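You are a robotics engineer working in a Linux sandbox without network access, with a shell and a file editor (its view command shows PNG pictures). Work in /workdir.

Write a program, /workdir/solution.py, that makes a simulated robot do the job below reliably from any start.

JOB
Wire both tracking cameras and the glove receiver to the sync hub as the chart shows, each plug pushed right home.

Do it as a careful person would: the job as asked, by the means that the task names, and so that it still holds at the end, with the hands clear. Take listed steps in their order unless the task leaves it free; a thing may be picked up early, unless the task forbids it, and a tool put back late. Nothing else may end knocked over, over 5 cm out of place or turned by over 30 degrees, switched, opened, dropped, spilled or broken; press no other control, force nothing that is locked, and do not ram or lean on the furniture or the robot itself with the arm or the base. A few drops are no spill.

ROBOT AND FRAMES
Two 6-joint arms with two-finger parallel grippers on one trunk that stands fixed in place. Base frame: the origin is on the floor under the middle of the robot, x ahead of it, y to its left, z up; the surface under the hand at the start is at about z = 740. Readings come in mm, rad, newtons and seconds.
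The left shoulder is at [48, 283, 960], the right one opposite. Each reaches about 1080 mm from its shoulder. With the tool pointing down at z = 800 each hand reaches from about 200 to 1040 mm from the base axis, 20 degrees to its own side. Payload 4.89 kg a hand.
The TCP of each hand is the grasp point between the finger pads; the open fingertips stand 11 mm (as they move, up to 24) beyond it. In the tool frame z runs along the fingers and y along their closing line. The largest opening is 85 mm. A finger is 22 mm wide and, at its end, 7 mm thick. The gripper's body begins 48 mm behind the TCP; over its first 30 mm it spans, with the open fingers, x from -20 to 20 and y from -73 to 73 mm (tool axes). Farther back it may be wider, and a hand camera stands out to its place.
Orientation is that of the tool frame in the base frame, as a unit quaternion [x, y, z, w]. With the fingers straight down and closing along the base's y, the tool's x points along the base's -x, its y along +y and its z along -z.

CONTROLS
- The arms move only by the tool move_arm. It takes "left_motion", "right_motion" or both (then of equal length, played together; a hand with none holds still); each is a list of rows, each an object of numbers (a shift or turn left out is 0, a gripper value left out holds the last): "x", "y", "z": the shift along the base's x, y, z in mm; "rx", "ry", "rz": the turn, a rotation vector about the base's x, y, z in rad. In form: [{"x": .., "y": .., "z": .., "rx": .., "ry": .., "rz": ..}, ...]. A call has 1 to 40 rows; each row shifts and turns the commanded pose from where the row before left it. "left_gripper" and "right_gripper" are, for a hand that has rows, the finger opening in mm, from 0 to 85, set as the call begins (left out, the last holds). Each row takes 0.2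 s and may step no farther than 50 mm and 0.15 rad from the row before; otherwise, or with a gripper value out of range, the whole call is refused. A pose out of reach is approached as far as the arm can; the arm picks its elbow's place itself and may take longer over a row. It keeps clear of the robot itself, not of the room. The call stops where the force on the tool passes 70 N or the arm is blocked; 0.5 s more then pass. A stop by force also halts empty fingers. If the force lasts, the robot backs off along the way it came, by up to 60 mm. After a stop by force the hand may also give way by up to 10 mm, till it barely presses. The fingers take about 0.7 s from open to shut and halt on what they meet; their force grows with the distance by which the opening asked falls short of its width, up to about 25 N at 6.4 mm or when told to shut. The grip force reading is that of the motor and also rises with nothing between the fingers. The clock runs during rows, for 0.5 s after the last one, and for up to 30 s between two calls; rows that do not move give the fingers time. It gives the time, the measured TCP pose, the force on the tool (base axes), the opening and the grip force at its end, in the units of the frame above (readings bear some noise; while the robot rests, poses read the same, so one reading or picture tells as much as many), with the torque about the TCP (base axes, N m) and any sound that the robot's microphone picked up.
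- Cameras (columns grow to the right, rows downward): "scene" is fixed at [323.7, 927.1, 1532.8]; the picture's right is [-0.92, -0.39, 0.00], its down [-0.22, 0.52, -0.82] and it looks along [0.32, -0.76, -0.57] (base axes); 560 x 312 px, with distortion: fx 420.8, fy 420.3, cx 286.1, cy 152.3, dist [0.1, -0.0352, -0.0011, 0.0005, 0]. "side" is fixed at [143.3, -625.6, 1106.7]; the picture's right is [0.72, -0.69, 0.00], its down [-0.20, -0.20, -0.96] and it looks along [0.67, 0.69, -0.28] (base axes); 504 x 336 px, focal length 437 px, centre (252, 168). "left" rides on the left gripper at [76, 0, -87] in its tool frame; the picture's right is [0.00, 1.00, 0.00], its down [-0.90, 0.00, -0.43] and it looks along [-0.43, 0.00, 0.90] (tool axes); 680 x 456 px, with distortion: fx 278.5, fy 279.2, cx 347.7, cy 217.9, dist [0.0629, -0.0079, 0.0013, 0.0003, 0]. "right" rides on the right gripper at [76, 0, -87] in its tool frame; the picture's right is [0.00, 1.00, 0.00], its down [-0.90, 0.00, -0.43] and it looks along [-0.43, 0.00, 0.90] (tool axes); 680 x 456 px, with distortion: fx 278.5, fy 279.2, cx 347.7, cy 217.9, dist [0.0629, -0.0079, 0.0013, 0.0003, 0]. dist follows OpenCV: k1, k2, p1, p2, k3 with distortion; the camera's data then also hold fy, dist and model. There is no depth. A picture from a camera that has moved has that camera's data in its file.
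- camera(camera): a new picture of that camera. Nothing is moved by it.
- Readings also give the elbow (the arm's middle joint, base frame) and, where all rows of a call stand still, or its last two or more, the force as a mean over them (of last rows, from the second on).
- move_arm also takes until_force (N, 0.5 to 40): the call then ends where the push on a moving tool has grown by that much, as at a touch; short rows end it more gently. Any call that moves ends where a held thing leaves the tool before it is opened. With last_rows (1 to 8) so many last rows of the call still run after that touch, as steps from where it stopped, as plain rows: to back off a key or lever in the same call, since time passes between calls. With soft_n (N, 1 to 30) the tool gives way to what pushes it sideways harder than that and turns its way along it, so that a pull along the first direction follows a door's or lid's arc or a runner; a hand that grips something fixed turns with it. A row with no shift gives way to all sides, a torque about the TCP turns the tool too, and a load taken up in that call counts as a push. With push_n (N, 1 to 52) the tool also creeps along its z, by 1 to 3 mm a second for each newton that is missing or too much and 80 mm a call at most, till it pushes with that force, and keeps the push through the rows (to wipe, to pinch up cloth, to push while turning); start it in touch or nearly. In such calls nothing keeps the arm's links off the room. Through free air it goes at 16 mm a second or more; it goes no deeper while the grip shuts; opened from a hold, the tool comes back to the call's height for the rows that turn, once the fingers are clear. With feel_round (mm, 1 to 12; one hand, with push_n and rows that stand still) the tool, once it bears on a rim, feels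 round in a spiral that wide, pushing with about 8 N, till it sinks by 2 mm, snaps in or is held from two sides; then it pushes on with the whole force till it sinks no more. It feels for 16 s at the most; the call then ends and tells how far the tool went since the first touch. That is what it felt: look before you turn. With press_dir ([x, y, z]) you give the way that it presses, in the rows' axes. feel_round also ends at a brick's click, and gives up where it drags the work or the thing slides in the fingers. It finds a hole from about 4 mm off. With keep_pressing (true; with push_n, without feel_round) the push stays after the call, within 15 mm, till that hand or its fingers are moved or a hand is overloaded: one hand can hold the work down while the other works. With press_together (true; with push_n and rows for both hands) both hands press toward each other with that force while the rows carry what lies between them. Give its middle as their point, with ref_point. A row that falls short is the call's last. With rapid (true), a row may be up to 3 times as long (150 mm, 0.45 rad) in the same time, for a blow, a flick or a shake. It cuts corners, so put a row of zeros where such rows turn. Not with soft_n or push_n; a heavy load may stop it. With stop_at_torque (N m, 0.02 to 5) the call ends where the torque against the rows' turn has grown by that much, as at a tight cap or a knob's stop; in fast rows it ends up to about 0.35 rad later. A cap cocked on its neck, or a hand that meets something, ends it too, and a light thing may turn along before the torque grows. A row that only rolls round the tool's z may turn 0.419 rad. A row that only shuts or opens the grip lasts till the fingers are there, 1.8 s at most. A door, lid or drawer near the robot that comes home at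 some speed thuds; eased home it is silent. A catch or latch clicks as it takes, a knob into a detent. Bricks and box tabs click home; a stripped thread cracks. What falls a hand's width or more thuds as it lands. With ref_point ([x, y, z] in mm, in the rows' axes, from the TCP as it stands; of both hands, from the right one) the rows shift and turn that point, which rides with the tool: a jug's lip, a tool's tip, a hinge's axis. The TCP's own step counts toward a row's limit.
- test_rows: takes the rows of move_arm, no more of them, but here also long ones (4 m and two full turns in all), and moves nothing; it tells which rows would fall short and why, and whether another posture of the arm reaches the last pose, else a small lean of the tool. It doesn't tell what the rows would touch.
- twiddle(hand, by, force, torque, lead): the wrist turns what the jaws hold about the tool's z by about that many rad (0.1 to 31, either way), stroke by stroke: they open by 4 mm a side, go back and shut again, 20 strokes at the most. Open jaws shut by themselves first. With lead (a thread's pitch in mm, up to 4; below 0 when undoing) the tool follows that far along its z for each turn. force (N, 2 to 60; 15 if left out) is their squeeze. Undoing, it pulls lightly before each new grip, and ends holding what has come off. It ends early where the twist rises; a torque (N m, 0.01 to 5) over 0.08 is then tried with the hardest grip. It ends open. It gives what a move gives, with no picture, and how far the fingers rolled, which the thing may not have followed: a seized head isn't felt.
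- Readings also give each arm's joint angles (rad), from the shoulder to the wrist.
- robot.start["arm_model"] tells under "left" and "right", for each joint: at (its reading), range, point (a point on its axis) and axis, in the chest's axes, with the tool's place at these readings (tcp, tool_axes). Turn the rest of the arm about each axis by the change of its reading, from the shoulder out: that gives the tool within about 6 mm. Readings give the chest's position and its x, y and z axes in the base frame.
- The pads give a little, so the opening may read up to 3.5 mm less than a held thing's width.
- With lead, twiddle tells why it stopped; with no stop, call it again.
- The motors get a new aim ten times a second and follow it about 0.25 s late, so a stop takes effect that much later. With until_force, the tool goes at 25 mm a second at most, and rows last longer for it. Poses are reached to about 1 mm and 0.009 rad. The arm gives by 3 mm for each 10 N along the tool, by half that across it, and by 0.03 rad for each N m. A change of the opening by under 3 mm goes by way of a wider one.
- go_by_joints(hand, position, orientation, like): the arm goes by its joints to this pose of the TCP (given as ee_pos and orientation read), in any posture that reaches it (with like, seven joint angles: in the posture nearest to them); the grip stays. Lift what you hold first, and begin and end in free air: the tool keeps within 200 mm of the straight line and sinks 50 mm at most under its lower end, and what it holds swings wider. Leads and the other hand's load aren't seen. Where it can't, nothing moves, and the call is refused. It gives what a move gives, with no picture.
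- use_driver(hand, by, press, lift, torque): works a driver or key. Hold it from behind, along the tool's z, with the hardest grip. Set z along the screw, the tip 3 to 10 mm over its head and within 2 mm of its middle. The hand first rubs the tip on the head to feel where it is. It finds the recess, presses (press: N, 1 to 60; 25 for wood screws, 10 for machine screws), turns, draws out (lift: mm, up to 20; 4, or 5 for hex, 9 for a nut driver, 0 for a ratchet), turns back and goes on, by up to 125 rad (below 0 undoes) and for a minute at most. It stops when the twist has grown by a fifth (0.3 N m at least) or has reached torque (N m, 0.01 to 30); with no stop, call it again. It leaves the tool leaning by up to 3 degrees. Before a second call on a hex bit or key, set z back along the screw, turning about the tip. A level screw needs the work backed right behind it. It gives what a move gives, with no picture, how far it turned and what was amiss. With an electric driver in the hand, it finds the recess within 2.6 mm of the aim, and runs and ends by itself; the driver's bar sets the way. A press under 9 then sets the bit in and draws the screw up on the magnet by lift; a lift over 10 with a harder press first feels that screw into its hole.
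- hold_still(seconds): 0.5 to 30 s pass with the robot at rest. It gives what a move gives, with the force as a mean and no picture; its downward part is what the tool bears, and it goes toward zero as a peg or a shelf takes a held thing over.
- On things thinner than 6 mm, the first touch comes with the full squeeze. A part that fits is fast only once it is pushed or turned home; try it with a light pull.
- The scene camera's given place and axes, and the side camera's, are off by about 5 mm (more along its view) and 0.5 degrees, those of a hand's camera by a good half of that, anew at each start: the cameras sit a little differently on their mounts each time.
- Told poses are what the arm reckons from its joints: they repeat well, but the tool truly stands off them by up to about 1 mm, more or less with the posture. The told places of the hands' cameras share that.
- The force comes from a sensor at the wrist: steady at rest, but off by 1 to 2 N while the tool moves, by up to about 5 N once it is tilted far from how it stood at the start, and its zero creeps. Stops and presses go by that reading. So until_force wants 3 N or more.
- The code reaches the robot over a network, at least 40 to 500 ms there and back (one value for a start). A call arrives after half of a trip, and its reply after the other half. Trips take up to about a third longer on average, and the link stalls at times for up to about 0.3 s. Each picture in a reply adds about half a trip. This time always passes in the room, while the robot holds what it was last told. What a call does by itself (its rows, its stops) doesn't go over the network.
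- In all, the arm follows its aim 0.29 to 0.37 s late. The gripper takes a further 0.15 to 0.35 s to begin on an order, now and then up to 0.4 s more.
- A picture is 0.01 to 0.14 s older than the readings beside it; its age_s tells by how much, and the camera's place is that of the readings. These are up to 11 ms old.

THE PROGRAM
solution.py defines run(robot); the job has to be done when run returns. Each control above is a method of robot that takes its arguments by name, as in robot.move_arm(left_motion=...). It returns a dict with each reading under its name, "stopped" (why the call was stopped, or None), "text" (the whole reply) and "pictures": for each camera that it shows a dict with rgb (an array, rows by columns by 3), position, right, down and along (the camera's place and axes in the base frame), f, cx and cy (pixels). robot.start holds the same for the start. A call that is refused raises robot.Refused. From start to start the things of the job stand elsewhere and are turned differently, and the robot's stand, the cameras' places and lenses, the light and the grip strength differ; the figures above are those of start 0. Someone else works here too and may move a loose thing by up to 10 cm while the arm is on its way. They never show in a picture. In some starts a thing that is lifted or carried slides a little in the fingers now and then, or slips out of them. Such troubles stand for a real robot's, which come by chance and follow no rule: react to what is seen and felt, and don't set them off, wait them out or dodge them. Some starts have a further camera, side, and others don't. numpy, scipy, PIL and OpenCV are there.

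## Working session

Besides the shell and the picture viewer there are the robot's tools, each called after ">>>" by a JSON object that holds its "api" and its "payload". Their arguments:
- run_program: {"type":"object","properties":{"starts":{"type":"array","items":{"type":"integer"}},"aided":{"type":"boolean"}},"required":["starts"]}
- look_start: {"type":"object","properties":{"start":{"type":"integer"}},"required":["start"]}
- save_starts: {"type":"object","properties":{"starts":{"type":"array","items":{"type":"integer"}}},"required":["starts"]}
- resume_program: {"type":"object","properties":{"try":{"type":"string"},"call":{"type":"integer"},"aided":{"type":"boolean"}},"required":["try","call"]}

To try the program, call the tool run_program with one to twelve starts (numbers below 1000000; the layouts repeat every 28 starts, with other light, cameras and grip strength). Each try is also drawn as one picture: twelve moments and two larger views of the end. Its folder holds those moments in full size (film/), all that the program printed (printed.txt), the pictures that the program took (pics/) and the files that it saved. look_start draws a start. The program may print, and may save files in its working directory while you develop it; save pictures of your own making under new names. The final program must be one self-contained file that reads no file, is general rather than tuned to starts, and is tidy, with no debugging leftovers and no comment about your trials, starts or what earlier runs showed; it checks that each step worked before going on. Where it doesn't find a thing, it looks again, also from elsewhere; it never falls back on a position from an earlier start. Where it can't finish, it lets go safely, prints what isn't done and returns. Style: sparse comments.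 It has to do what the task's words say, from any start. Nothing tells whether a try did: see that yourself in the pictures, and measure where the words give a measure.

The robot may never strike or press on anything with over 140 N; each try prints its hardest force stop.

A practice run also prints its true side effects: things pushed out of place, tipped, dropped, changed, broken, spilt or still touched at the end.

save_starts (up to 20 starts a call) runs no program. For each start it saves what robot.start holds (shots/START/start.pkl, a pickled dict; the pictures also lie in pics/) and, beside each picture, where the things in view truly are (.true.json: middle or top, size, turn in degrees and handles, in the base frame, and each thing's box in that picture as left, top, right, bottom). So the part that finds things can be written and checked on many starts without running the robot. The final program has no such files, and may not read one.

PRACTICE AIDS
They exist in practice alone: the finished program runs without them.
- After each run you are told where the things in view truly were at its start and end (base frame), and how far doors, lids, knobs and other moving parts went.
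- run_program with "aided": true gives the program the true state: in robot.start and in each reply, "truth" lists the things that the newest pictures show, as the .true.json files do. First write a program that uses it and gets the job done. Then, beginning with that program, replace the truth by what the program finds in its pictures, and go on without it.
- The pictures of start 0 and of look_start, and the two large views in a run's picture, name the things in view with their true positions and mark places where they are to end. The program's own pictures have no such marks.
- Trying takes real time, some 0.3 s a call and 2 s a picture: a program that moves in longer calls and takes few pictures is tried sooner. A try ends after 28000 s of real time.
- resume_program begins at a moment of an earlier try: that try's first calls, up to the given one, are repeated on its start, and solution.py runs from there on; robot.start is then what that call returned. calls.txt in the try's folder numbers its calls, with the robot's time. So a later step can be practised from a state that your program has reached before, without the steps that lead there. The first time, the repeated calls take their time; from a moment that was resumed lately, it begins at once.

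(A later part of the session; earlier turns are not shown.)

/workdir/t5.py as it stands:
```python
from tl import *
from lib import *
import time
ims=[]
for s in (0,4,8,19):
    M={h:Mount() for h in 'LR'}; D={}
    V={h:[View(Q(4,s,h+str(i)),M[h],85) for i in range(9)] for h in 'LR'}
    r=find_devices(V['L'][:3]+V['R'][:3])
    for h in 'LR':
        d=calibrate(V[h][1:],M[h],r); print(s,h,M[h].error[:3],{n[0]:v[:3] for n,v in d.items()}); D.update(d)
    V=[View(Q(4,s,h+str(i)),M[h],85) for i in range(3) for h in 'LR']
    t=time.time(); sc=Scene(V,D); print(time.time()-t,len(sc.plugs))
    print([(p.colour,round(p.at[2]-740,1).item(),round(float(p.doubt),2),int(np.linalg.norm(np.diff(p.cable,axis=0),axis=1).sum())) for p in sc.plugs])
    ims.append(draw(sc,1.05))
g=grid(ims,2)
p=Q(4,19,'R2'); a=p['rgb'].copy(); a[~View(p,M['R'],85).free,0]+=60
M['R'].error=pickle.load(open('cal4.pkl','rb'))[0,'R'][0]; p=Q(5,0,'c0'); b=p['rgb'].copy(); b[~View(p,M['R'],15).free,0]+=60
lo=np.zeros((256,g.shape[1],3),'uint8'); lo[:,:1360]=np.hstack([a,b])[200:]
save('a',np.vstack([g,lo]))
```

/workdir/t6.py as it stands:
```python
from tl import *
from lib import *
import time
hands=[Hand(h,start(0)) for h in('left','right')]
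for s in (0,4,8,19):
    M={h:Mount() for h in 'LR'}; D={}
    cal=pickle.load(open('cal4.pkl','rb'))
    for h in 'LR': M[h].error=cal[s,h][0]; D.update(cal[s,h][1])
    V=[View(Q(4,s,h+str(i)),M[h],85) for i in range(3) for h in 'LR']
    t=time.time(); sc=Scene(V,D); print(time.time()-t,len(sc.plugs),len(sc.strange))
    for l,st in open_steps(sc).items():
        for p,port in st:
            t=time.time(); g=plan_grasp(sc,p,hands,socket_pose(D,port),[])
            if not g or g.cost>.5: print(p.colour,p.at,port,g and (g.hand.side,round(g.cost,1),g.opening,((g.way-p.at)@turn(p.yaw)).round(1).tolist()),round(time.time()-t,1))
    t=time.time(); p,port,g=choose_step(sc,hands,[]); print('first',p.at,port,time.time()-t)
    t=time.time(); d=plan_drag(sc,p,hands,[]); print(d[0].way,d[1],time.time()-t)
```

```bash
cd /workdir && ls && wc -l src/* tl.py t5.py t6.py && cat build.sh && cat src/a_view.py src/b_devices.py
```

```text
base.py
build.sh
cal0.py
cal4.pkl
exp.py
lib.py
pics
runs
shots
solution.py
src
start0
t1.py
t2.py
t3.py
t4.py
t5.py
t6.py
tl.py
up.py
v
  158 src/a_view.py
  169 src/b_devices.py
  121 src/c_plugs.py
  192 src/d_leads.py
  285 src/e_plan.py
  317 src/f_robot.py
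   68 src/z_dev.py
   61 tl.py
   19 t5.py
   16 t6.py
 1406 total
cd /workdir; cat src/[a-z]_*.py > lib.py
cp lib.py solution.py
"""Wires two tracking cameras and a glove receiver to the sync hub."""
from itertools import permutations

import cv2
import numpy as np
from scipy import ndimage
from scipy.optimize import least_squares
from scipy.spatial import cKDTree
from scipy.spatial.transform import Rotation as Rot

TABLE = 740.0
BLUE, YELLOW, RED, GREEN = range(4)
PLAIN, HIDDEN = -1, -2
COLOUR_NAMES = ("blue", "yellow", "red", "green")
HUES = np.radians([222.0, 50.0, 357.0, 143.0])
UP = np.array([0.0, 0.0, 1.0])


def unit(v):
    return v / (np.linalg.norm(v, axis=-1, keepdims=True) + 1e-12)


def wrap(a):
    return (a + np.pi) % (2 * np.pi) - np.pi


def turn(yaw=0.0, pitch=0.0, roll=0.0):
    """Axes whose x heads along yaw and rises by pitch."""
    return Rot.from_euler("ZYX", [yaw, -pitch, roll]).as_matrix()


def spin(vector):
    return Rot.from_rotvec(vector).as_matrix()


def sample(image, uv):
    return ndimage.map_coordinates(image, [uv[..., 1], uv[..., 0]], order=1, mode="nearest")


# ---------------------------------------------------------------- pictures

class Mount:
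    """How a hand camera truly differs from its told data: shift, turn, focal scale, centre."""
    SPREAD = np.array([3.0, 3.0, 4.0, 0.005, 0.005, 0.005, 0.005, 0.8, 0.8])

    def __init__(self):
        self.error = np.zeros(9)


class View:
    """A hand camera's picture with its geometry and its pixels sorted by lead colour."""

    def __init__(self, picture, mount, opening):
        self.mount = mount
        self.told_at = np.array(picture["position"], float)
        u, _, vt = np.linalg.svd(np.array([picture[k] for k in ("right", "down", "along")], float).T)
        self.told_axes = u @ vt
        self.focal = np.array([picture["f"], picture.get("fy", picture["f"])])
        self.centre = np.array([picture["cx"], picture["cy"]])
        self.dist = np.array(picture.get("dist", np.zeros(5)), float)
        self.tool_axes = self.told_axes @ CAMERA_AXES.T
        self.tool_at = self.told_at - self.tool_axes @ CAMERA_AT
        self.size = np.array(picture["rgb"].shape[1::-1])
        self.free = self.clear_of_gripper(opening)
        self.sort_colours(np.asarray(picture["rgb"], np.float32))

    def camera(self, error=None):
        error = self.mount.error if error is None else error
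        return (self.told_at + self.told_axes @ error[:3], self.told_axes @ spin(error[3:6]),
                self.focal * (1 + error[6]), self.centre + error[7:])

    def project(self, points, error=None):
        at, axes, focal, centre = self.camera(error)
        q = (np.asarray(points, float) - at) @ axes
        depth = np.maximum(q[..., 2], 1.0)
        x, y = q[..., 0] / depth, q[..., 1] / depth
        k1, k2, p1, p2, k3 = self.dist
        r2 = np.minimum(x * x + y * y, 4.0)
        gain = 1 + r2 * (k1 + r2 * (k2 + r2 * k3))
        xy = np.stack([x * gain + 2 * p1 * x * y + p2 * (r2 + 2 * x * x),
                       y * gain + p1 * (r2 + 2 * y * y) + 2 * p2 * x * y], -1)
        return xy * focal + centre

    def rays(self, uv):
        at, axes, focal, centre = self.camera()
        xy = (np.asarray(uv, float).reshape(-1, 1, 2) - centre) / focal
        xy = cv2.undistortPoints(xy, np.eye(3), self.dist).reshape(-1, 2)
        return at, unit(np.c_[xy, np.ones(len(xy))] @ axes.T)

    def pick(self, image, uv, outside=0):
        ij = np.rint(np.clip(uv, -9, 9999)).astype(int)
        inside = ((ij >= 0) & (ij < self.size)).all(-1)
        ij = np.clip(ij, 0, self.size - 1)
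        return np.where(inside, image[ij[..., 1], ij[..., 0]], outside)

    def sees(self, uv):
        return self.pick(self.free, uv, False)

    def warp(self, image, uv):
        uv = np.clip(uv, -9, 9999).astype(np.float32)
        return cv2.remap(image.astype(np.float32), uv[..., 0], uv[..., 1], cv2.INTER_LINEAR)

    def clear_of_gripper(self, opening):
        half, tip = opening / 2, fingertip(opening)
        mask = np.ones(self.size[::-1], np.uint8)
        for side in (-1, 1):
            pad = [(x, side * (half + y), z) for x in (-11, 11) for y, z in
                   ((0, tip - 2), (12, tip - 2), (0, tip - 38), (14, tip - 38))]
            inner = [(x, side * y, z) for x in (-8, 20) for y, z in
                     ((half, tip - 40), (half + 18, tip - 40), (8, -75), (40, -75))]
            outer = [(x, side * y, z) for x in (-6, 14) for y, z in
                     ((half + 5, tip - 37), (half + 23, tip - 39), (half + 28, tip - 50), (70, -72), (30, -80))]
            palm = [(x, side * y, z) for x, y in ((38, 0), (30, 25), (0, 42), (-10, 0)) for z in (-66, -80)]
            for part in (pad, inner, outer, palm):
                uv = self.project(self.tool_at + np.array(part, float) @ self.tool_axes.T)
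                cv2.fillConvexPoly(mask, cv2.convexHull(np.rint(uv).astype(np.int32)), 0)
        return cv2.erode(mask, np.ones((3, 3), np.uint8), borderValue=0) > 0

    def sort_colours(self, rgb):
        """Balances the white on the table, then finds each pixel's share of each lead colour."""
        grid = np.stack(np.meshgrid(np.arange(5, self.size[0], 10), np.arange(5, self.size[1], 10)), -1)
        probe = rgb[5::10, 5::10][self.sees(grid)]
        plain = probe[np.ptp(probe, axis=1) < 0.42 * probe.max(1)]
        plain = plain if len(plain) > 30 else probe
        plain = plain[plain.sum(1) >= np.median(plain.sum(1))]
        warmth = plain[:, 0] / (plain[:, 2] + 1)
        white = np.median(plain[warmth >= np.median(warmth)], axis=0)
        rgb = rgb / np.maximum(white, 10)
        self.light = rgb.mean(-1)
        a = rgb[..., 0] - (rgb[..., 1] + rgb[..., 2]) / 2
        b = (rgb[..., 1] - rgb[..., 2]) * np.float32(0.866)
        self.chroma = [a * np.float32(np.cos(h)) + b * np.float32(np.sin(h)) for h in HUES]
        a, b, top = (cv2.GaussianBlur(c, (0, 0), 0.7) for c in (a, b, rgb.max(-1)))
        off = np.abs(wrap(np.arctan2(b, a)[..., None] - HUES.astype(np.float32)))
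        self.vivid = np.hypot(a, b) / (top + 0.08)
        coloured = (self.vivid > 0.3) & (off.min(-1) < 0.45)
        self.label = np.where(coloured, off.argmin(-1), PLAIN).astype(np.int8)
        self.depths = {}

    def depth_in(self, colour):
        """Pixels inside a colour's patches, negative outside; about zero where another colour may hide it."""
        if colour not in self.depths:
            chroma = cv2.GaussianBlur(self.chroma[colour], (0, 0), 0.6)
            mask = (self.label == colour) & (chroma > 0.45 * cv2.dilate(chroma, np.ones((5, 5))))
            inside, outside = (cv2.distanceTransform(m.astype(np.uint8), cv2.DIST_L2, 5) for m in (mask, ~mask))
            depth = np.clip(np.where(mask, inside - 0.5, 0.5 - outside), -4, 1.8)
            depth[(self.label != PLAIN) & (self.label != colour)] = -0.2
            self.depths[colour] = cv2.GaussianBlur(depth, (0, 0), 0.7)
        return self.depths[colour]


CAMERA_AT = np.array([76.4, 0.0, -86.8])
CAMERA_AXES = np.array([[0.0, 1.0, 0.0], [-0.90283, 0.0, -0.43], [-0.43, 0.0, 0.90283]]).T


def fingertip(opening):
    """How far the fingertips stand beyond the TCP."""
    return float(np.interp(opening, [0, 15, 30, 50, 70, 85], [24.0, 23.8, 23.0, 20.2, 15.7, 11.0]))


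# ---------------------------------------------------------------- devices

SOCKET_PITCH, SOCKET_HEIGHT, DEVICE_HEIGHT = 36.0, 30.0, 50.0
FRAME = np.array([14.35, 12.31])
STRIPE_BACK = 7.0
PORTS = {"left camera": (BLUE, YELLOW, RED),
         "hub": (BLUE, YELLOW, RED, BLUE, YELLOW, RED, GREEN),
         "right camera": (BLUE, YELLOW, RED),
         "glove receiver": (GREEN,)}
# The chart: each lead runs from a device's port to a hub port, both counted from the left.
CHART = [(("left camera", i), ("hub", i)) for i in range(3)]
CHART += [(("hub", 3 + i), ("right camera", i)) for i in range(3)]
CHART += [(("hub", 6), ("glove receiver", 0))]


def port_offset(name, index):
    return ((len(PORTS[name]) - 1) / 2 - index) * SOCKET_PITCH


def socket_pose(devices, port):
    """The middle of a socket's mouth, and axes whose x leads into it."""
    place = devices[port[0]]
    axes = turn(place[3])
    return place[:3] + axes[:, 1] * port_offset(*port), axes


def find_devices(views):
    """Rough face middles and headings, from the colour stripes on top of the dark cases."""
    xs, ys = np.arange(700.0, 1060.0), np.arange(-650.0, 650.0)
    grid = np.stack(np.meshgrid(xs, ys, [TABLE + DEVICE_HEIGHT], indexing="ij"), -1)[:, :, 0]
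    stripes = np.zeros((4,) + grid.shape[:2], np.float32)
    for view in views:
        uv = view.project(grid)
        dark = cv2.blur(view.warp((view.light < 0.62) & (view.label < 0), uv), (30, 3))
        case = np.minimum(np.roll(dark, 9, 0), np.maximum(np.roll(dark, -8, 0), np.roll(dark, -21, 0)))
        for colour in range(4):
            patch = cv2.blur(view.warp(view.label == colour, uv), (28, 5))
            stripes[colour] = np.maximum(stripes[colour], patch * np.minimum(1, 1.6 * case))
    stripes = [cv2.GaussianBlur(cv2.dilate(s, np.ones((3, 3))), (0, 0), 1.5) for s in stripes]

    def search(name, allowed):
        best = (0.0, None)
        for yaw in sorted(np.arange(-0.24, 0.25, 0.02), key=abs):
            score = 0
            for i, colour in enumerate(PORTS[name]):
                shift = np.rint(-turn(yaw)[:2, 1] * port_offset(name, i)).astype(int)
                score = score + np.roll(stripes[colour], shift, (0, 1)) / len(PORTS[name])
            score = score * allowed
            at = np.unravel_index(score.argmax(), score.shape)
            if score[at] > best[0]:
                face = grid[at] - turn(yaw)[:, 0] * STRIPE_BACK
                best = (score[at], np.array([face[0], face[1], TABLE + SOCKET_HEIGHT, yaw]))
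        return best[1] if best[0] > 0.45 else None

    hub = search("hub", 1)
    if hub is None:
        return {}
    back, left = np.moveaxis((grid - hub[:3]) @ turn(hub[3])[:, :2], -1, 0)
    row = np.abs(back) < 55
    found = {"hub": hub,
             "left camera": search("left camera", row & (left > 170) & (left < 380)),
             "right camera": search("right camera", row & (left < -170) & (left > -380)),
             "glove receiver": search("glove receiver", row & (left < -150) & (left > -480))}
    return {name: place for name, place in found.items() if place is not None}


def frame_points():
    """Points along a socket's painted frame, with the direction across the line at each."""
    points, across = [], []
    for side in (-1, 1):
        for s in np.linspace(-0.8, 0.8, 7):
            points += [(0, side * FRAME[0], s * FRAME[1]), (0, s * FRAME[0], side * FRAME[1])]
            across += [(0, 1, 0), (0, 0, 1)]
    return np.array(points), np.array(across, float)


def frames_in_view(view, name, place):
    points, _ = frame_points()
    axes, eye = turn(place[3]), view.camera()[0]
    for i, colour in enumerate(PORTS[name]):
        local = points + [0, port_offset(name, i), 0]
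        world = place[:3] + local @ axes.T
        sight = world.mean(0) - eye
        if np.linalg.norm(sight) < 340 and unit(sight) @ axes[:, 0] > 0.4:
            yield colour, local, world


def frames_shift(view, devices):
    """The shift in pixels that best lays the expected frames on the painted ones."""
    ridges = [np.clip(cv2.GaussianBlur(c, (0, 0), 1.5) - cv2.GaussianBlur(c, (0, 0), 4), -0.02, 0.03) * view.free
              for c in view.chroma]
    shifts = np.stack(np.meshgrid(np.arange(-26, 27), np.arange(-26, 27)), -1).reshape(-1, 2)
    score = np.zeros(len(shifts))
    for name, place in devices.items():
        for colour, _, world in frames_in_view(view, name, place):
            score += view.pick(ridges[colour], view.project(world) + shifts[:, None]).sum(1)
    return shifts[score.argmax()]


def measure_frames(view, name, place, reach, guess=0):
    """Where the frames' lines truly run in a picture: device points, pixels, normals, weights."""
    across, axes = frame_points()[1], turn(place[3])
    steps = np.arange(-reach - 4, reach + 4.01, 0.25)
    found = []
    for colour, local, world in frames_in_view(view, name, place):
        uv = view.project(world)
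        along = view.project(world + np.cross(across, [1, 0, 0]) @ axes.T) - uv
        normal = unit(along[:, ::-1] * [1, -1])
        uv = uv + guess
        line = uv[:, None] + steps[:, None] * normal[:, None]
        profile = np.mean([sample(view.chroma[colour], line + s * along[:, None])
                           for s in (-1.4, -0.7, 0, 0.7, 1.4)], 0)
        ridge = ndimage.gaussian_filter1d(profile, 4) - ndimage.gaussian_filter1d(profile, 10)
        peak = np.where(np.abs(steps) <= reach, ridge, -1).argmax(1)
        lo, top, hi = (ridge[np.arange(len(uv)), peak + k] for k in (-1, 0, 1))
        shift = steps[peak] + 0.125 * (hi - lo) / np.maximum(2 * top - lo - hi, 1e-9)
        seen = uv + shift[:, None] * normal
        good = (top > 0.012) & (top >= lo) & (top >= hi)
        good &= view.sees(seen + 4 * normal) & view.sees(seen - 4 * normal)
        if good.sum() >= 4:
            good &= top > 0.35 * np.median(top[good])
            found.append((local[good], seen[good], normal[good], np.clip(top[good] / 0.05, 0.3, 1)))
    return [np.concatenate(part) for part in zip(*found)]


def frame_misses(view, marks, place, error=None):
    local, seen, normal, weight = marks
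    uv = view.project(place[:3] + local @ turn(place[3]).T, error)
    return ((uv - seen) * normal).sum(1) * weight


def calibrate(views, mount, rough):
    """Fits one hand camera's mount and the devices' places to the frames in its pictures."""
    names = list(rough)
    start = np.array([rough[n] for n in names])
    places = start.copy()
    guesses = [frames_shift(v, rough) for v in views]
    for reach in (5, 6, 4, 2.5, 2):
        marks = [(v, k, measure_frames(v, n, places[k], reach, guess))
                 for v, guess in zip(views, guesses) for k, n in enumerate(names)]
        marks, guesses = [m for m in marks if m[2]], [0] * len(views)
        if not marks:
            return {}

        def misses(x):
            trial = x[9:].reshape(-1, 4)
            miss = np.concatenate([frame_misses(v, m, trial[k], x[:9]) for v, k, m in marks])
            return np.r_[miss / (1 + (miss / (0.15 * reach)) ** 2) ** 0.3, x[:9] / Mount.SPREAD,
                         ((trial - start) / [15, 15, 0.6, 0.1]).ravel()]

        fit = least_squares(misses, np.r_[mount.error, places.ravel()], max_nfev=12,
                            x_scale=np.r_[Mount.SPREAD, np.tile([3, 3, 3, 0.03], len(names))])
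        mount.error, places = fit.x[:9], fit.x[9:].reshape(-1, 4)
    hits = [sum((np.abs(frame_misses(v, m, places[k])) < 0.6).sum() for v, j, m in marks if j == k)
            for k in range(len(names))]
    return {n: places[k] for k, n in enumerate(names) if hits[k] >= 45}


DEVICE_SIZE = {"left camera": (80, 59), "hub": (70, 138), "right camera": (80, 59), "glove receiver": (60, 27)}


def in_devices(devices, points, margin):
    inside = np.zeros(len(points), bool)
    for name, place in devices.items():
        back, left, _ = ((points - place[:3]) @ turn(place[3])).T
        inside |= (back > -margin) & (np.abs(left) < DEVICE_SIZE[name][1] + margin)
    return inside
```

```bash
cd /workdir && cat src/c_plugs.py src/d_leads.py
```

```text
# ---------------------------------------------------------------- plugs

BODY = np.array([16.0, 7.5, 7.5])
ROUNDING = (1.2, 3.0, 3.0, 1.2)
BOOT_LENGTH, BOOT_RADII = 12.0, (5.0, 2.8)
TIP_LENGTH = (12.0, 14.0, 9.0, 9.0)
CABLE_RADIUS = 2.0


def plug_parts(colour):
    """Corner points of the body and of the boot, about the body's middle, the tip along +x."""
    r = ROUNDING[colour]
    octant = unit(np.array([(i, j, 3 - i - j) for i in range(4) for j in range(4 - i)], float))
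    signs = np.array([(x, y, z) for x in (-1, 1) for y in (-1, 1) for z in (-1, 1)])
    body = (signs[:, None] * (BODY - r + r * octant)).reshape(-1, 3)
    a = np.linspace(0, 2 * np.pi, 20, endpoint=False)
    boot = np.vstack([np.c_[np.full(20, -BODY[0] - back), radius * np.cos(a), radius * np.sin(a)]
                      for back, radius in zip((0, BOOT_LENGTH), BOOT_RADII)])
    return body, boot


class Plug:
    def __init__(self, colour, at, axes):
        self.colour, self.at, self.axes = colour, np.array(at, float), np.array(axes, float)
        self.support = self.gap = self.doubt = 0.0
        self.port = self.mate = self.cable = None

    def world(self, local):
        return self.at + np.asarray(local, float) @ self.axes.T

    def moved(self, change):
        return Plug(self.colour, self.world(change[:3]), self.axes @ spin(change[3:6]))

    @property
    def tip(self):
        return self.world([BODY[0] + TIP_LENGTH[self.colour], 0, 0])

    @property
    def tail(self):
        return self.world([-BODY[0] - BOOT_LENGTH, 0, 0])

    @property
    def yaw(self):
        return np.arctan2(self.axes[1, 0], self.axes[0, 0])

    def outline(self, view, spacing=2.5):
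        """Points of the plug on its outline in a picture, their pixels and outward normals."""
        hulls, parts = [], []
        for corners in plug_parts(self.colour):
            uv = view.project(self.world(corners))
            order = cv2.convexHull(uv.astype(np.float32), returnPoints=False)[:, 0]
            order = np.r_[order, order[0]]
            edges = np.diff(uv[order], axis=0)
            run = np.r_[0, np.cumsum(np.linalg.norm(edges, axis=1))]
            s = np.arange(0.5, run[-1], max(spacing, run[-1] / 90))
            k = np.searchsorted(run, s, "right") - 1
            t = ((s - run[k]) / (run[k + 1] - run[k]))[:, None]
            normals = unit(edges[:, ::-1] * [1, -1])
            hulls.append((uv[order[:-1]], normals))
            parts.append((corners[order[k]] * (1 - t) + corners[order[k + 1]] * t, normals[k]))
        out = []
        for (local, normal), (corner, facing) in zip(parts, hulls[::-1]):
            uv = view.project(self.world(local))
            keep = ((uv[:, None] - corner) * facing).sum(-1).max(1) > 1.5
            keep &= local[:, 0] > 0.5 - BODY[0] - BOOT_LENGTH
            out.append((local[keep], uv[keep], normal[keep]))
        return [np.concatenate(part) for part in zip(*out)]

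    def edges(self, view, reach):
        """The colour's edges near the outline: plug points, pixels, normals, and how many were sought."""
        local, uv, normal = self.outline(view)
        label = view.pick(view.label, uv + 2 * normal, PLAIN)
        shown = view.sees(uv - 5 * normal) & ((label == PLAIN) | (label == self.colour))
        local, uv, normal = local[shown], uv[shown], normal[shown]
        if not len(uv):
            return local, uv, normal, 0
        steps = np.arange(-reach - 3, reach + 3.01, 0.5)
        line = uv[:, None] + steps[:, None] * normal[:, None]
        along = normal[:, None, ::-1] * [1, -1]
        profile = np.mean([sample(view.chroma[self.colour], line + s * along) for s in (-1, 0, 1)], 0)
        fall = -ndimage.gaussian_filter1d(profile, 1.6, order=1)
        inner, outer = (view.pick(view.label, line + s * normal[:, None], PLAIN) for s in (-2, 3))
        crest = (fall >= ndimage.maximum_filter1d(fall, 5)) & (np.abs(steps) <= reach)
        faint = np.roll(profile, -5, 1) < 0.5 * np.roll(profile, 4, 1)
        border = (inner == self.colour) & ((outer == PLAIN) | ((outer == self.colour) & faint))
        merit = fall * (crest & border) / (1 + (steps / reach) ** 2)
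        peak = np.clip(merit.argmax(1), 1, len(steps) - 2)
        lo, top, hi = (fall[np.arange(len(uv)), peak + k] for k in (-1, 0, 1))
        good = (merit.max(1) > 0) & (top > 0.012)
        shift = steps[peak] + 0.25 * (hi - lo) / np.maximum(2 * top - lo - hi, 1e-9)
        return local[good], (uv + shift[:, None] * normal)[good], normal[good], len(uv)


def fit_plug(prior, views, spread, reaches=(6, 4, 3, 2, 2), start=None):
    """Moves a plug, within spread (its own axes: mm, rad) of the prior, onto its outlines."""
    spread = np.asarray(spread, float)
    change = np.zeros(6) if start is None else np.array(start, float)
    support = 0.0
    for reach in reaches:
        plug = prior.moved(change)
        edges = [(view,) + plug.edges(view, reach) for view in views]
        if sum(len(e[1]) for e in edges) < 8:
            return plug

        def misses(x):
            trial = prior.moved(x)
            return np.concatenate([((v.project(trial.world(p)) - uv) * n).sum(1) for v, p, uv, n, _ in edges])

        miss = misses(change)
        slope = np.array([(misses(change + 1e-3 * d) - miss) * 1e3 for d in np.diag(spread)]).T
        step = np.zeros(6)
        for scale in (0.5, 0.3, 0.2, 0.2):
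            weight = 1.5 / (1 + ((miss + slope @ step) / (scale * reach)) ** 2)
            step = -np.linalg.solve(slope.T * weight @ slope + np.eye(6), slope.T * weight @ miss + change / spread)
        change = change + step * spread
        support = (np.abs(miss + slope @ step) < 0.9).sum() / sum(e[4] for e in edges)
    plug = prior.moved(change)
    plug.support = support
    return plug


# ---------------------------------------------------------------- leads

CABLE_LENGTH = 330.0


def evidence(views, colour, points):
    """How well points lie in a colour, as a mean over the pictures that show them."""
    total, count = np.zeros(points.shape[:-1]), np.zeros(points.shape[:-1])
    for view in views:
        uv = view.project(points)
        weight = view.sees(uv) * np.clip((560 - np.linalg.norm(points - view.told_at, axis=-1)) / 150, 0, 2)
        total += weight * sample(view.depth_in(colour), uv)
        count += weight
    return (total - 0.2) / (count + 0.3)


def carve(views, points):
    """The colour that fills each point in space, or PLAIN."""
    votes, empty = np.zeros((len(points), 4), np.int8), np.zeros(len(points), np.int8)
    seen, alive = np.zeros(len(points), np.int8), np.arange(len(points))
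    for view in views:
        near = alive[np.linalg.norm(points[alive] - view.told_at, axis=1) < 520]
        label = view.pick(np.where(view.free, view.label, HIDDEN), view.project(points[near]), HIDDEN)
        votes[near] += label[:, None] == np.arange(4)
        empty[near] += label == PLAIN
        seen[near] += label != HIDDEN
        alive = alive[empty[alive] < 2]
    best = votes.max(1)
    return np.where((best >= 2 + 2 * empty) & (2 * best >= seen) & (empty < 2), votes.argmax(1), PLAIN)


def plug_fill(views, plug):
    core = [(x, y, 0) for x in (-12, -4, 4, 12) for y in (-4, 4)] + [(-20, 0, 0), (-26, 0, 0)]
    return evidence(views, plug.colour, plug.world(core)).mean()


def near_views(views, point, count=5):
    shown = [v for v in views if v.sees(v.project(point))]
    return sorted(shown, key=lambda v: np.linalg.norm(v.told_at - point))[:count]


def plug_in_socket(views, devices, port):
    """The plug that sticks in a socket, however deep, or None."""
    mouth, axes = socket_pose(devices, port)
    colour = PORTS[port[0]][port[1]]
    home = Plug(colour, mouth - BODY[0] * axes[:, 0], axes)
    views, fits = near_views(views, home.at), []
    for out in np.arange(0, TIP_LENGTH[colour], 5):
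        guess = home.moved([-out, 0, 0, 0, 0, 0])
        if plug_fill(views, guess) > 0.7:
            fits.append(fit_plug(guess, views, [4, 0.7, 0.7, 0.02, 0.03, 0.03], (4, 3, 2)))
    best = max(fits, key=lambda p: p.support, default=None)
    if best is None or best.support < 0.5 or np.abs((best.tip - mouth) @ axes[:, 1:]).max() > 3.5:
        return None
    best.port, best.gap = port, (home.at - best.at) @ axes[:, 0]
    return best if best.gap < TIP_LENGTH[colour] else None


def overlap(a, b):
    line = np.array([(x, 0, 0) for x in range(-20, 13, 4)])
    return np.linalg.norm(a.world(line)[:, None] - b.world(line), axis=-1).min() < 9


def phantom(views, plug, real):
    """Whether most pictures show one of the real plugs where this one is meant to be."""
    shared = [any(np.linalg.norm(np.cross(p.at - plug.at, unit(plug.at - v.told_at))) < 13 for p in real)
              for v in near_views(views, plug.at)]
    return len(shared) < 2 or np.mean(shared) > (0.4 if plug.support < 0.7 else 0.7)


def find_plugs(views, colour, grid, filled, known):
    """Loose plugs of one colour: thick places in the carved space that a plug's outline fits."""
    thick = np.argwhere(ndimage.binary_erosion(filled, np.ones((4, 4, 1))))
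    if not len(thick):
        return []
    inside = [(x, y) for x in (-14, -7, 0, 7, 14) for y in (-5, 0, 5)] + [(x, 0) for x in (-19, -22, -25, -28, -31)]
    outside = [(x, y) for x in (-12, -4, 4, 12) for y in (-11, 11)] + [(21, y) for y in (-6, -2, 2, 6)]
    outside += [(x, y) for x in (-23, -29) for y in (-8, 8)] + [(27, 0)]
    yaws = np.arange(36) * np.pi / 18
    padded, scores = np.pad(filled, ((20, 20), (20, 20), (0, 0))), []
    for yaw in yaws:
        shares = []
        for pattern in (inside, outside):
            cells = thick[:, None, :2] + 20 + np.rint(np.array(pattern) @ turn(yaw)[:2, :2].T / 2).astype(int)
            shares.append(padded[cells[..., 0], cells[..., 1], thick[:, 2:]].mean(1))
        scores.append(shares[0] - 0.6 * shares[1] - 0.012 * np.abs(thick[:, 2] - 1))
    scores = np.array(scores).T
    spots, fits = grid[tuple(thick.T)], []
    for _ in range(24):
        i, k = np.unravel_index(scores.argmax(), scores.shape)
        if scores[i, k] < 0.42:
            break
        scores[np.ix_(np.linalg.norm(spots - spots[i], axis=1) < 9, np.abs(wrap(yaws - yaws[k])) < 0.5)] = 0
        guess = Plug(colour, spots[i], turn(yaws[k]))
        if not any(overlap(guess, p) for p in known + [f for f in fits if f.support > 0.8]):
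            fit = fit_plug(guess, near_views(views, guess.at), [5, 5, 5, 0.15, 0.2, 0.2], (6, 5, 4, 3, 2, 2))
            if fit.support > 0.52 and fit.at[2] > TABLE + 3 and plug_fill(views, fit) > 0.5:
                fits.append(fit)
    found = []
    for fit in sorted(fits, key=lambda p: -p.support):
        if not any(overlap(fit, p) for p in known + found) and not phantom(views, fit, known + found):
            found.append(fit)
    return found


def trace_cable(views, plug, others, step=6.0):
    """Follows a plug's cable in space. Gives the best (cost, path) to each plug reached, and the best path."""
    turns = np.array([(a, b) for a in (0, -0.07, 0.07, -0.18, 0.18, -0.33, 0.33, -0.55, 0.55) for b in (0, -0.1, 0.1)])
    bending = 4 * turns[:, 0] ** 2 + 8 * turns[:, 1] ** 2
    paths, cost = plug.tail[None, None], np.zeros(1)
    heading = np.array([[plug.yaw + np.pi, -np.arcsin(plug.axes[2, 0])]])
    reached, firm = {}, paths[0]
    for n in range(1, int(CABLE_LENGTH * 1.1 / step) + 1):
        parent = np.repeat(np.arange(len(paths)), len(turns))
        heading = (heading[:, None] + turns).reshape(-1, 2)
        yaw, slope = heading.T
        way = np.c_[np.cos(yaw) * np.cos(slope), np.sin(yaw) * np.cos(slope), np.sin(slope)]
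        ends = paths[parent, -1] + step * way
        floor = TABLE + CABLE_RADIUS
        grounded = (ends[:, 2] < floor) & (paths[parent, -1, 2] >= floor) & np.tile(turns[:, 1] >= 0, len(paths))
        ends[grounded, 2], heading[grounded, 1] = floor, 0
        fit = evidence(views, plug.colour, ends)
        cost = (cost[:, None] + bending).ravel() + 1.2 - fit + np.where(ends[:, 2] < floor, 0.3, 0.003 * (ends[:, 2] - floor))
        order = cost.argsort()
        cells = np.rint(np.c_[ends / [1.5, 1.5, 2], heading / [0.16, 0.2]][order])
        keep = order[np.sort(np.unique(cells @ [1e9, 1e6, 1e4, 30, 1], return_index=True)[1])[:160]]
        paths = np.concatenate([paths[parent[keep]], ends[keep, None]], 1)
        cost, heading, way = cost[keep], heading[keep], way[keep]
        if fit[keep[0]] > 0 and cost[0] < 1.2 * n and n * step < CABLE_LENGTH:
            firm = paths[0]
        if n * step > CABLE_LENGTH * 0.85:
            for other in others:
                gap = np.linalg.norm((paths[:, -1] - other.tail) * [1, 1, 0.5], axis=1)
                total = cost + gap + 10 * (1 - way @ other.axes[:, 0]) + ((n * step - CABLE_LENGTH) / 10) ** 2
                total = np.where(gap < 9, total / n, np.inf)
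                if total.min() < reached.get(other, (2.0,))[0]:
                    reached[other] = (total.min(), np.vstack([paths[total.argmin(), :-1], other.tail]))
    return reached, firm


def pair_plugs(views, plugs, leads):
    """Gives each plug of one colour its cable and, where the cable leads to one, its mate."""
    links = []
    for plug in plugs:
        reached, plug.cable = trace_cable(views, plug, [p for p in plugs if p is not plug])
        plug.mate = None
        links += [(cost, plug, other, path) for other, (cost, path) in reached.items()]
    choices = [[link] for link in links]
    if leads > 1:
        choices += [[a, b] for a in links for b in links if not set(a[1:3]) & set(b[1:3])]
    for cost, a, b, path in min(choices, key=lambda c: sum(link[0] - 2 for link in c), default=[]):
        a.mate, b.mate, a.cable, b.cable, a.doubt, b.doubt = b, a, path, path[::-1], cost, cost


def densify(path, spacing=2.0):
    run = np.r_[0, np.cumsum(np.linalg.norm(np.diff(path, axis=0), axis=1))]
    return np.array([np.interp(np.arange(0, run[-1] + 1e-6, spacing), run, c) for c in path.T]).T


class Scene:
    """All plugs and cables on the table, and the coloured things that are neither."""

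    def __init__(self, views, devices):
        self.views, self.devices = views, devices
        hub = devices["hub"]
        grid = np.stack(np.meshgrid(np.arange(-340, 70, 2.0) + hub[0], np.arange(-500, 580, 2.0) + hub[1],
                                    TABLE + np.r_[2, 7.5:60:5.5, 70:110:10], indexing="ij"), -1)
        points = grid.reshape(-1, 3)
        filling = np.full(len(points), PLAIN)
        outside = ~in_devices(devices, points, 3)
        filling[outside] = carve(views, points[outside])
        ports = [port for link in CHART for port in link]
        seated = [p for p in (plug_in_socket(views, devices, port) for port in ports) if p]
        self.plugs = []
        for colour in range(4):
            plugs = [p for p in seated if p.colour == colour]
            plugs += find_plugs(views, colour, grid, (filling == colour).reshape(grid.shape[:3]), plugs)
            pair_plugs(views, plugs, PORTS["hub"].count(colour))
            plugs = [p for p in plugs if p.port or len(p.cable) > 14]
            plugs.sort(key=lambda p: (p.mate is None, p.port is None, -p.support))
            self.plugs += plugs[:2 * PORTS["hub"].count(colour)]
        self.strange = points[filling != PLAIN]
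        if self.plugs and len(self.strange):
            known = np.vstack([np.vstack([p.cable, p.at, p.tip]) for p in self.plugs])
            self.strange = self.strange[cKDTree(known[:, :2]).query(self.strange[:, :2])[0] > 24]
        if len(self.strange):
            self.strange = self.strange[cKDTree(self.strange).query_ball_point(self.strange, 7, return_length=True) > 22]

    def in_port(self, port):
        return next((p for p in self.plugs if p.port == port), None)
```

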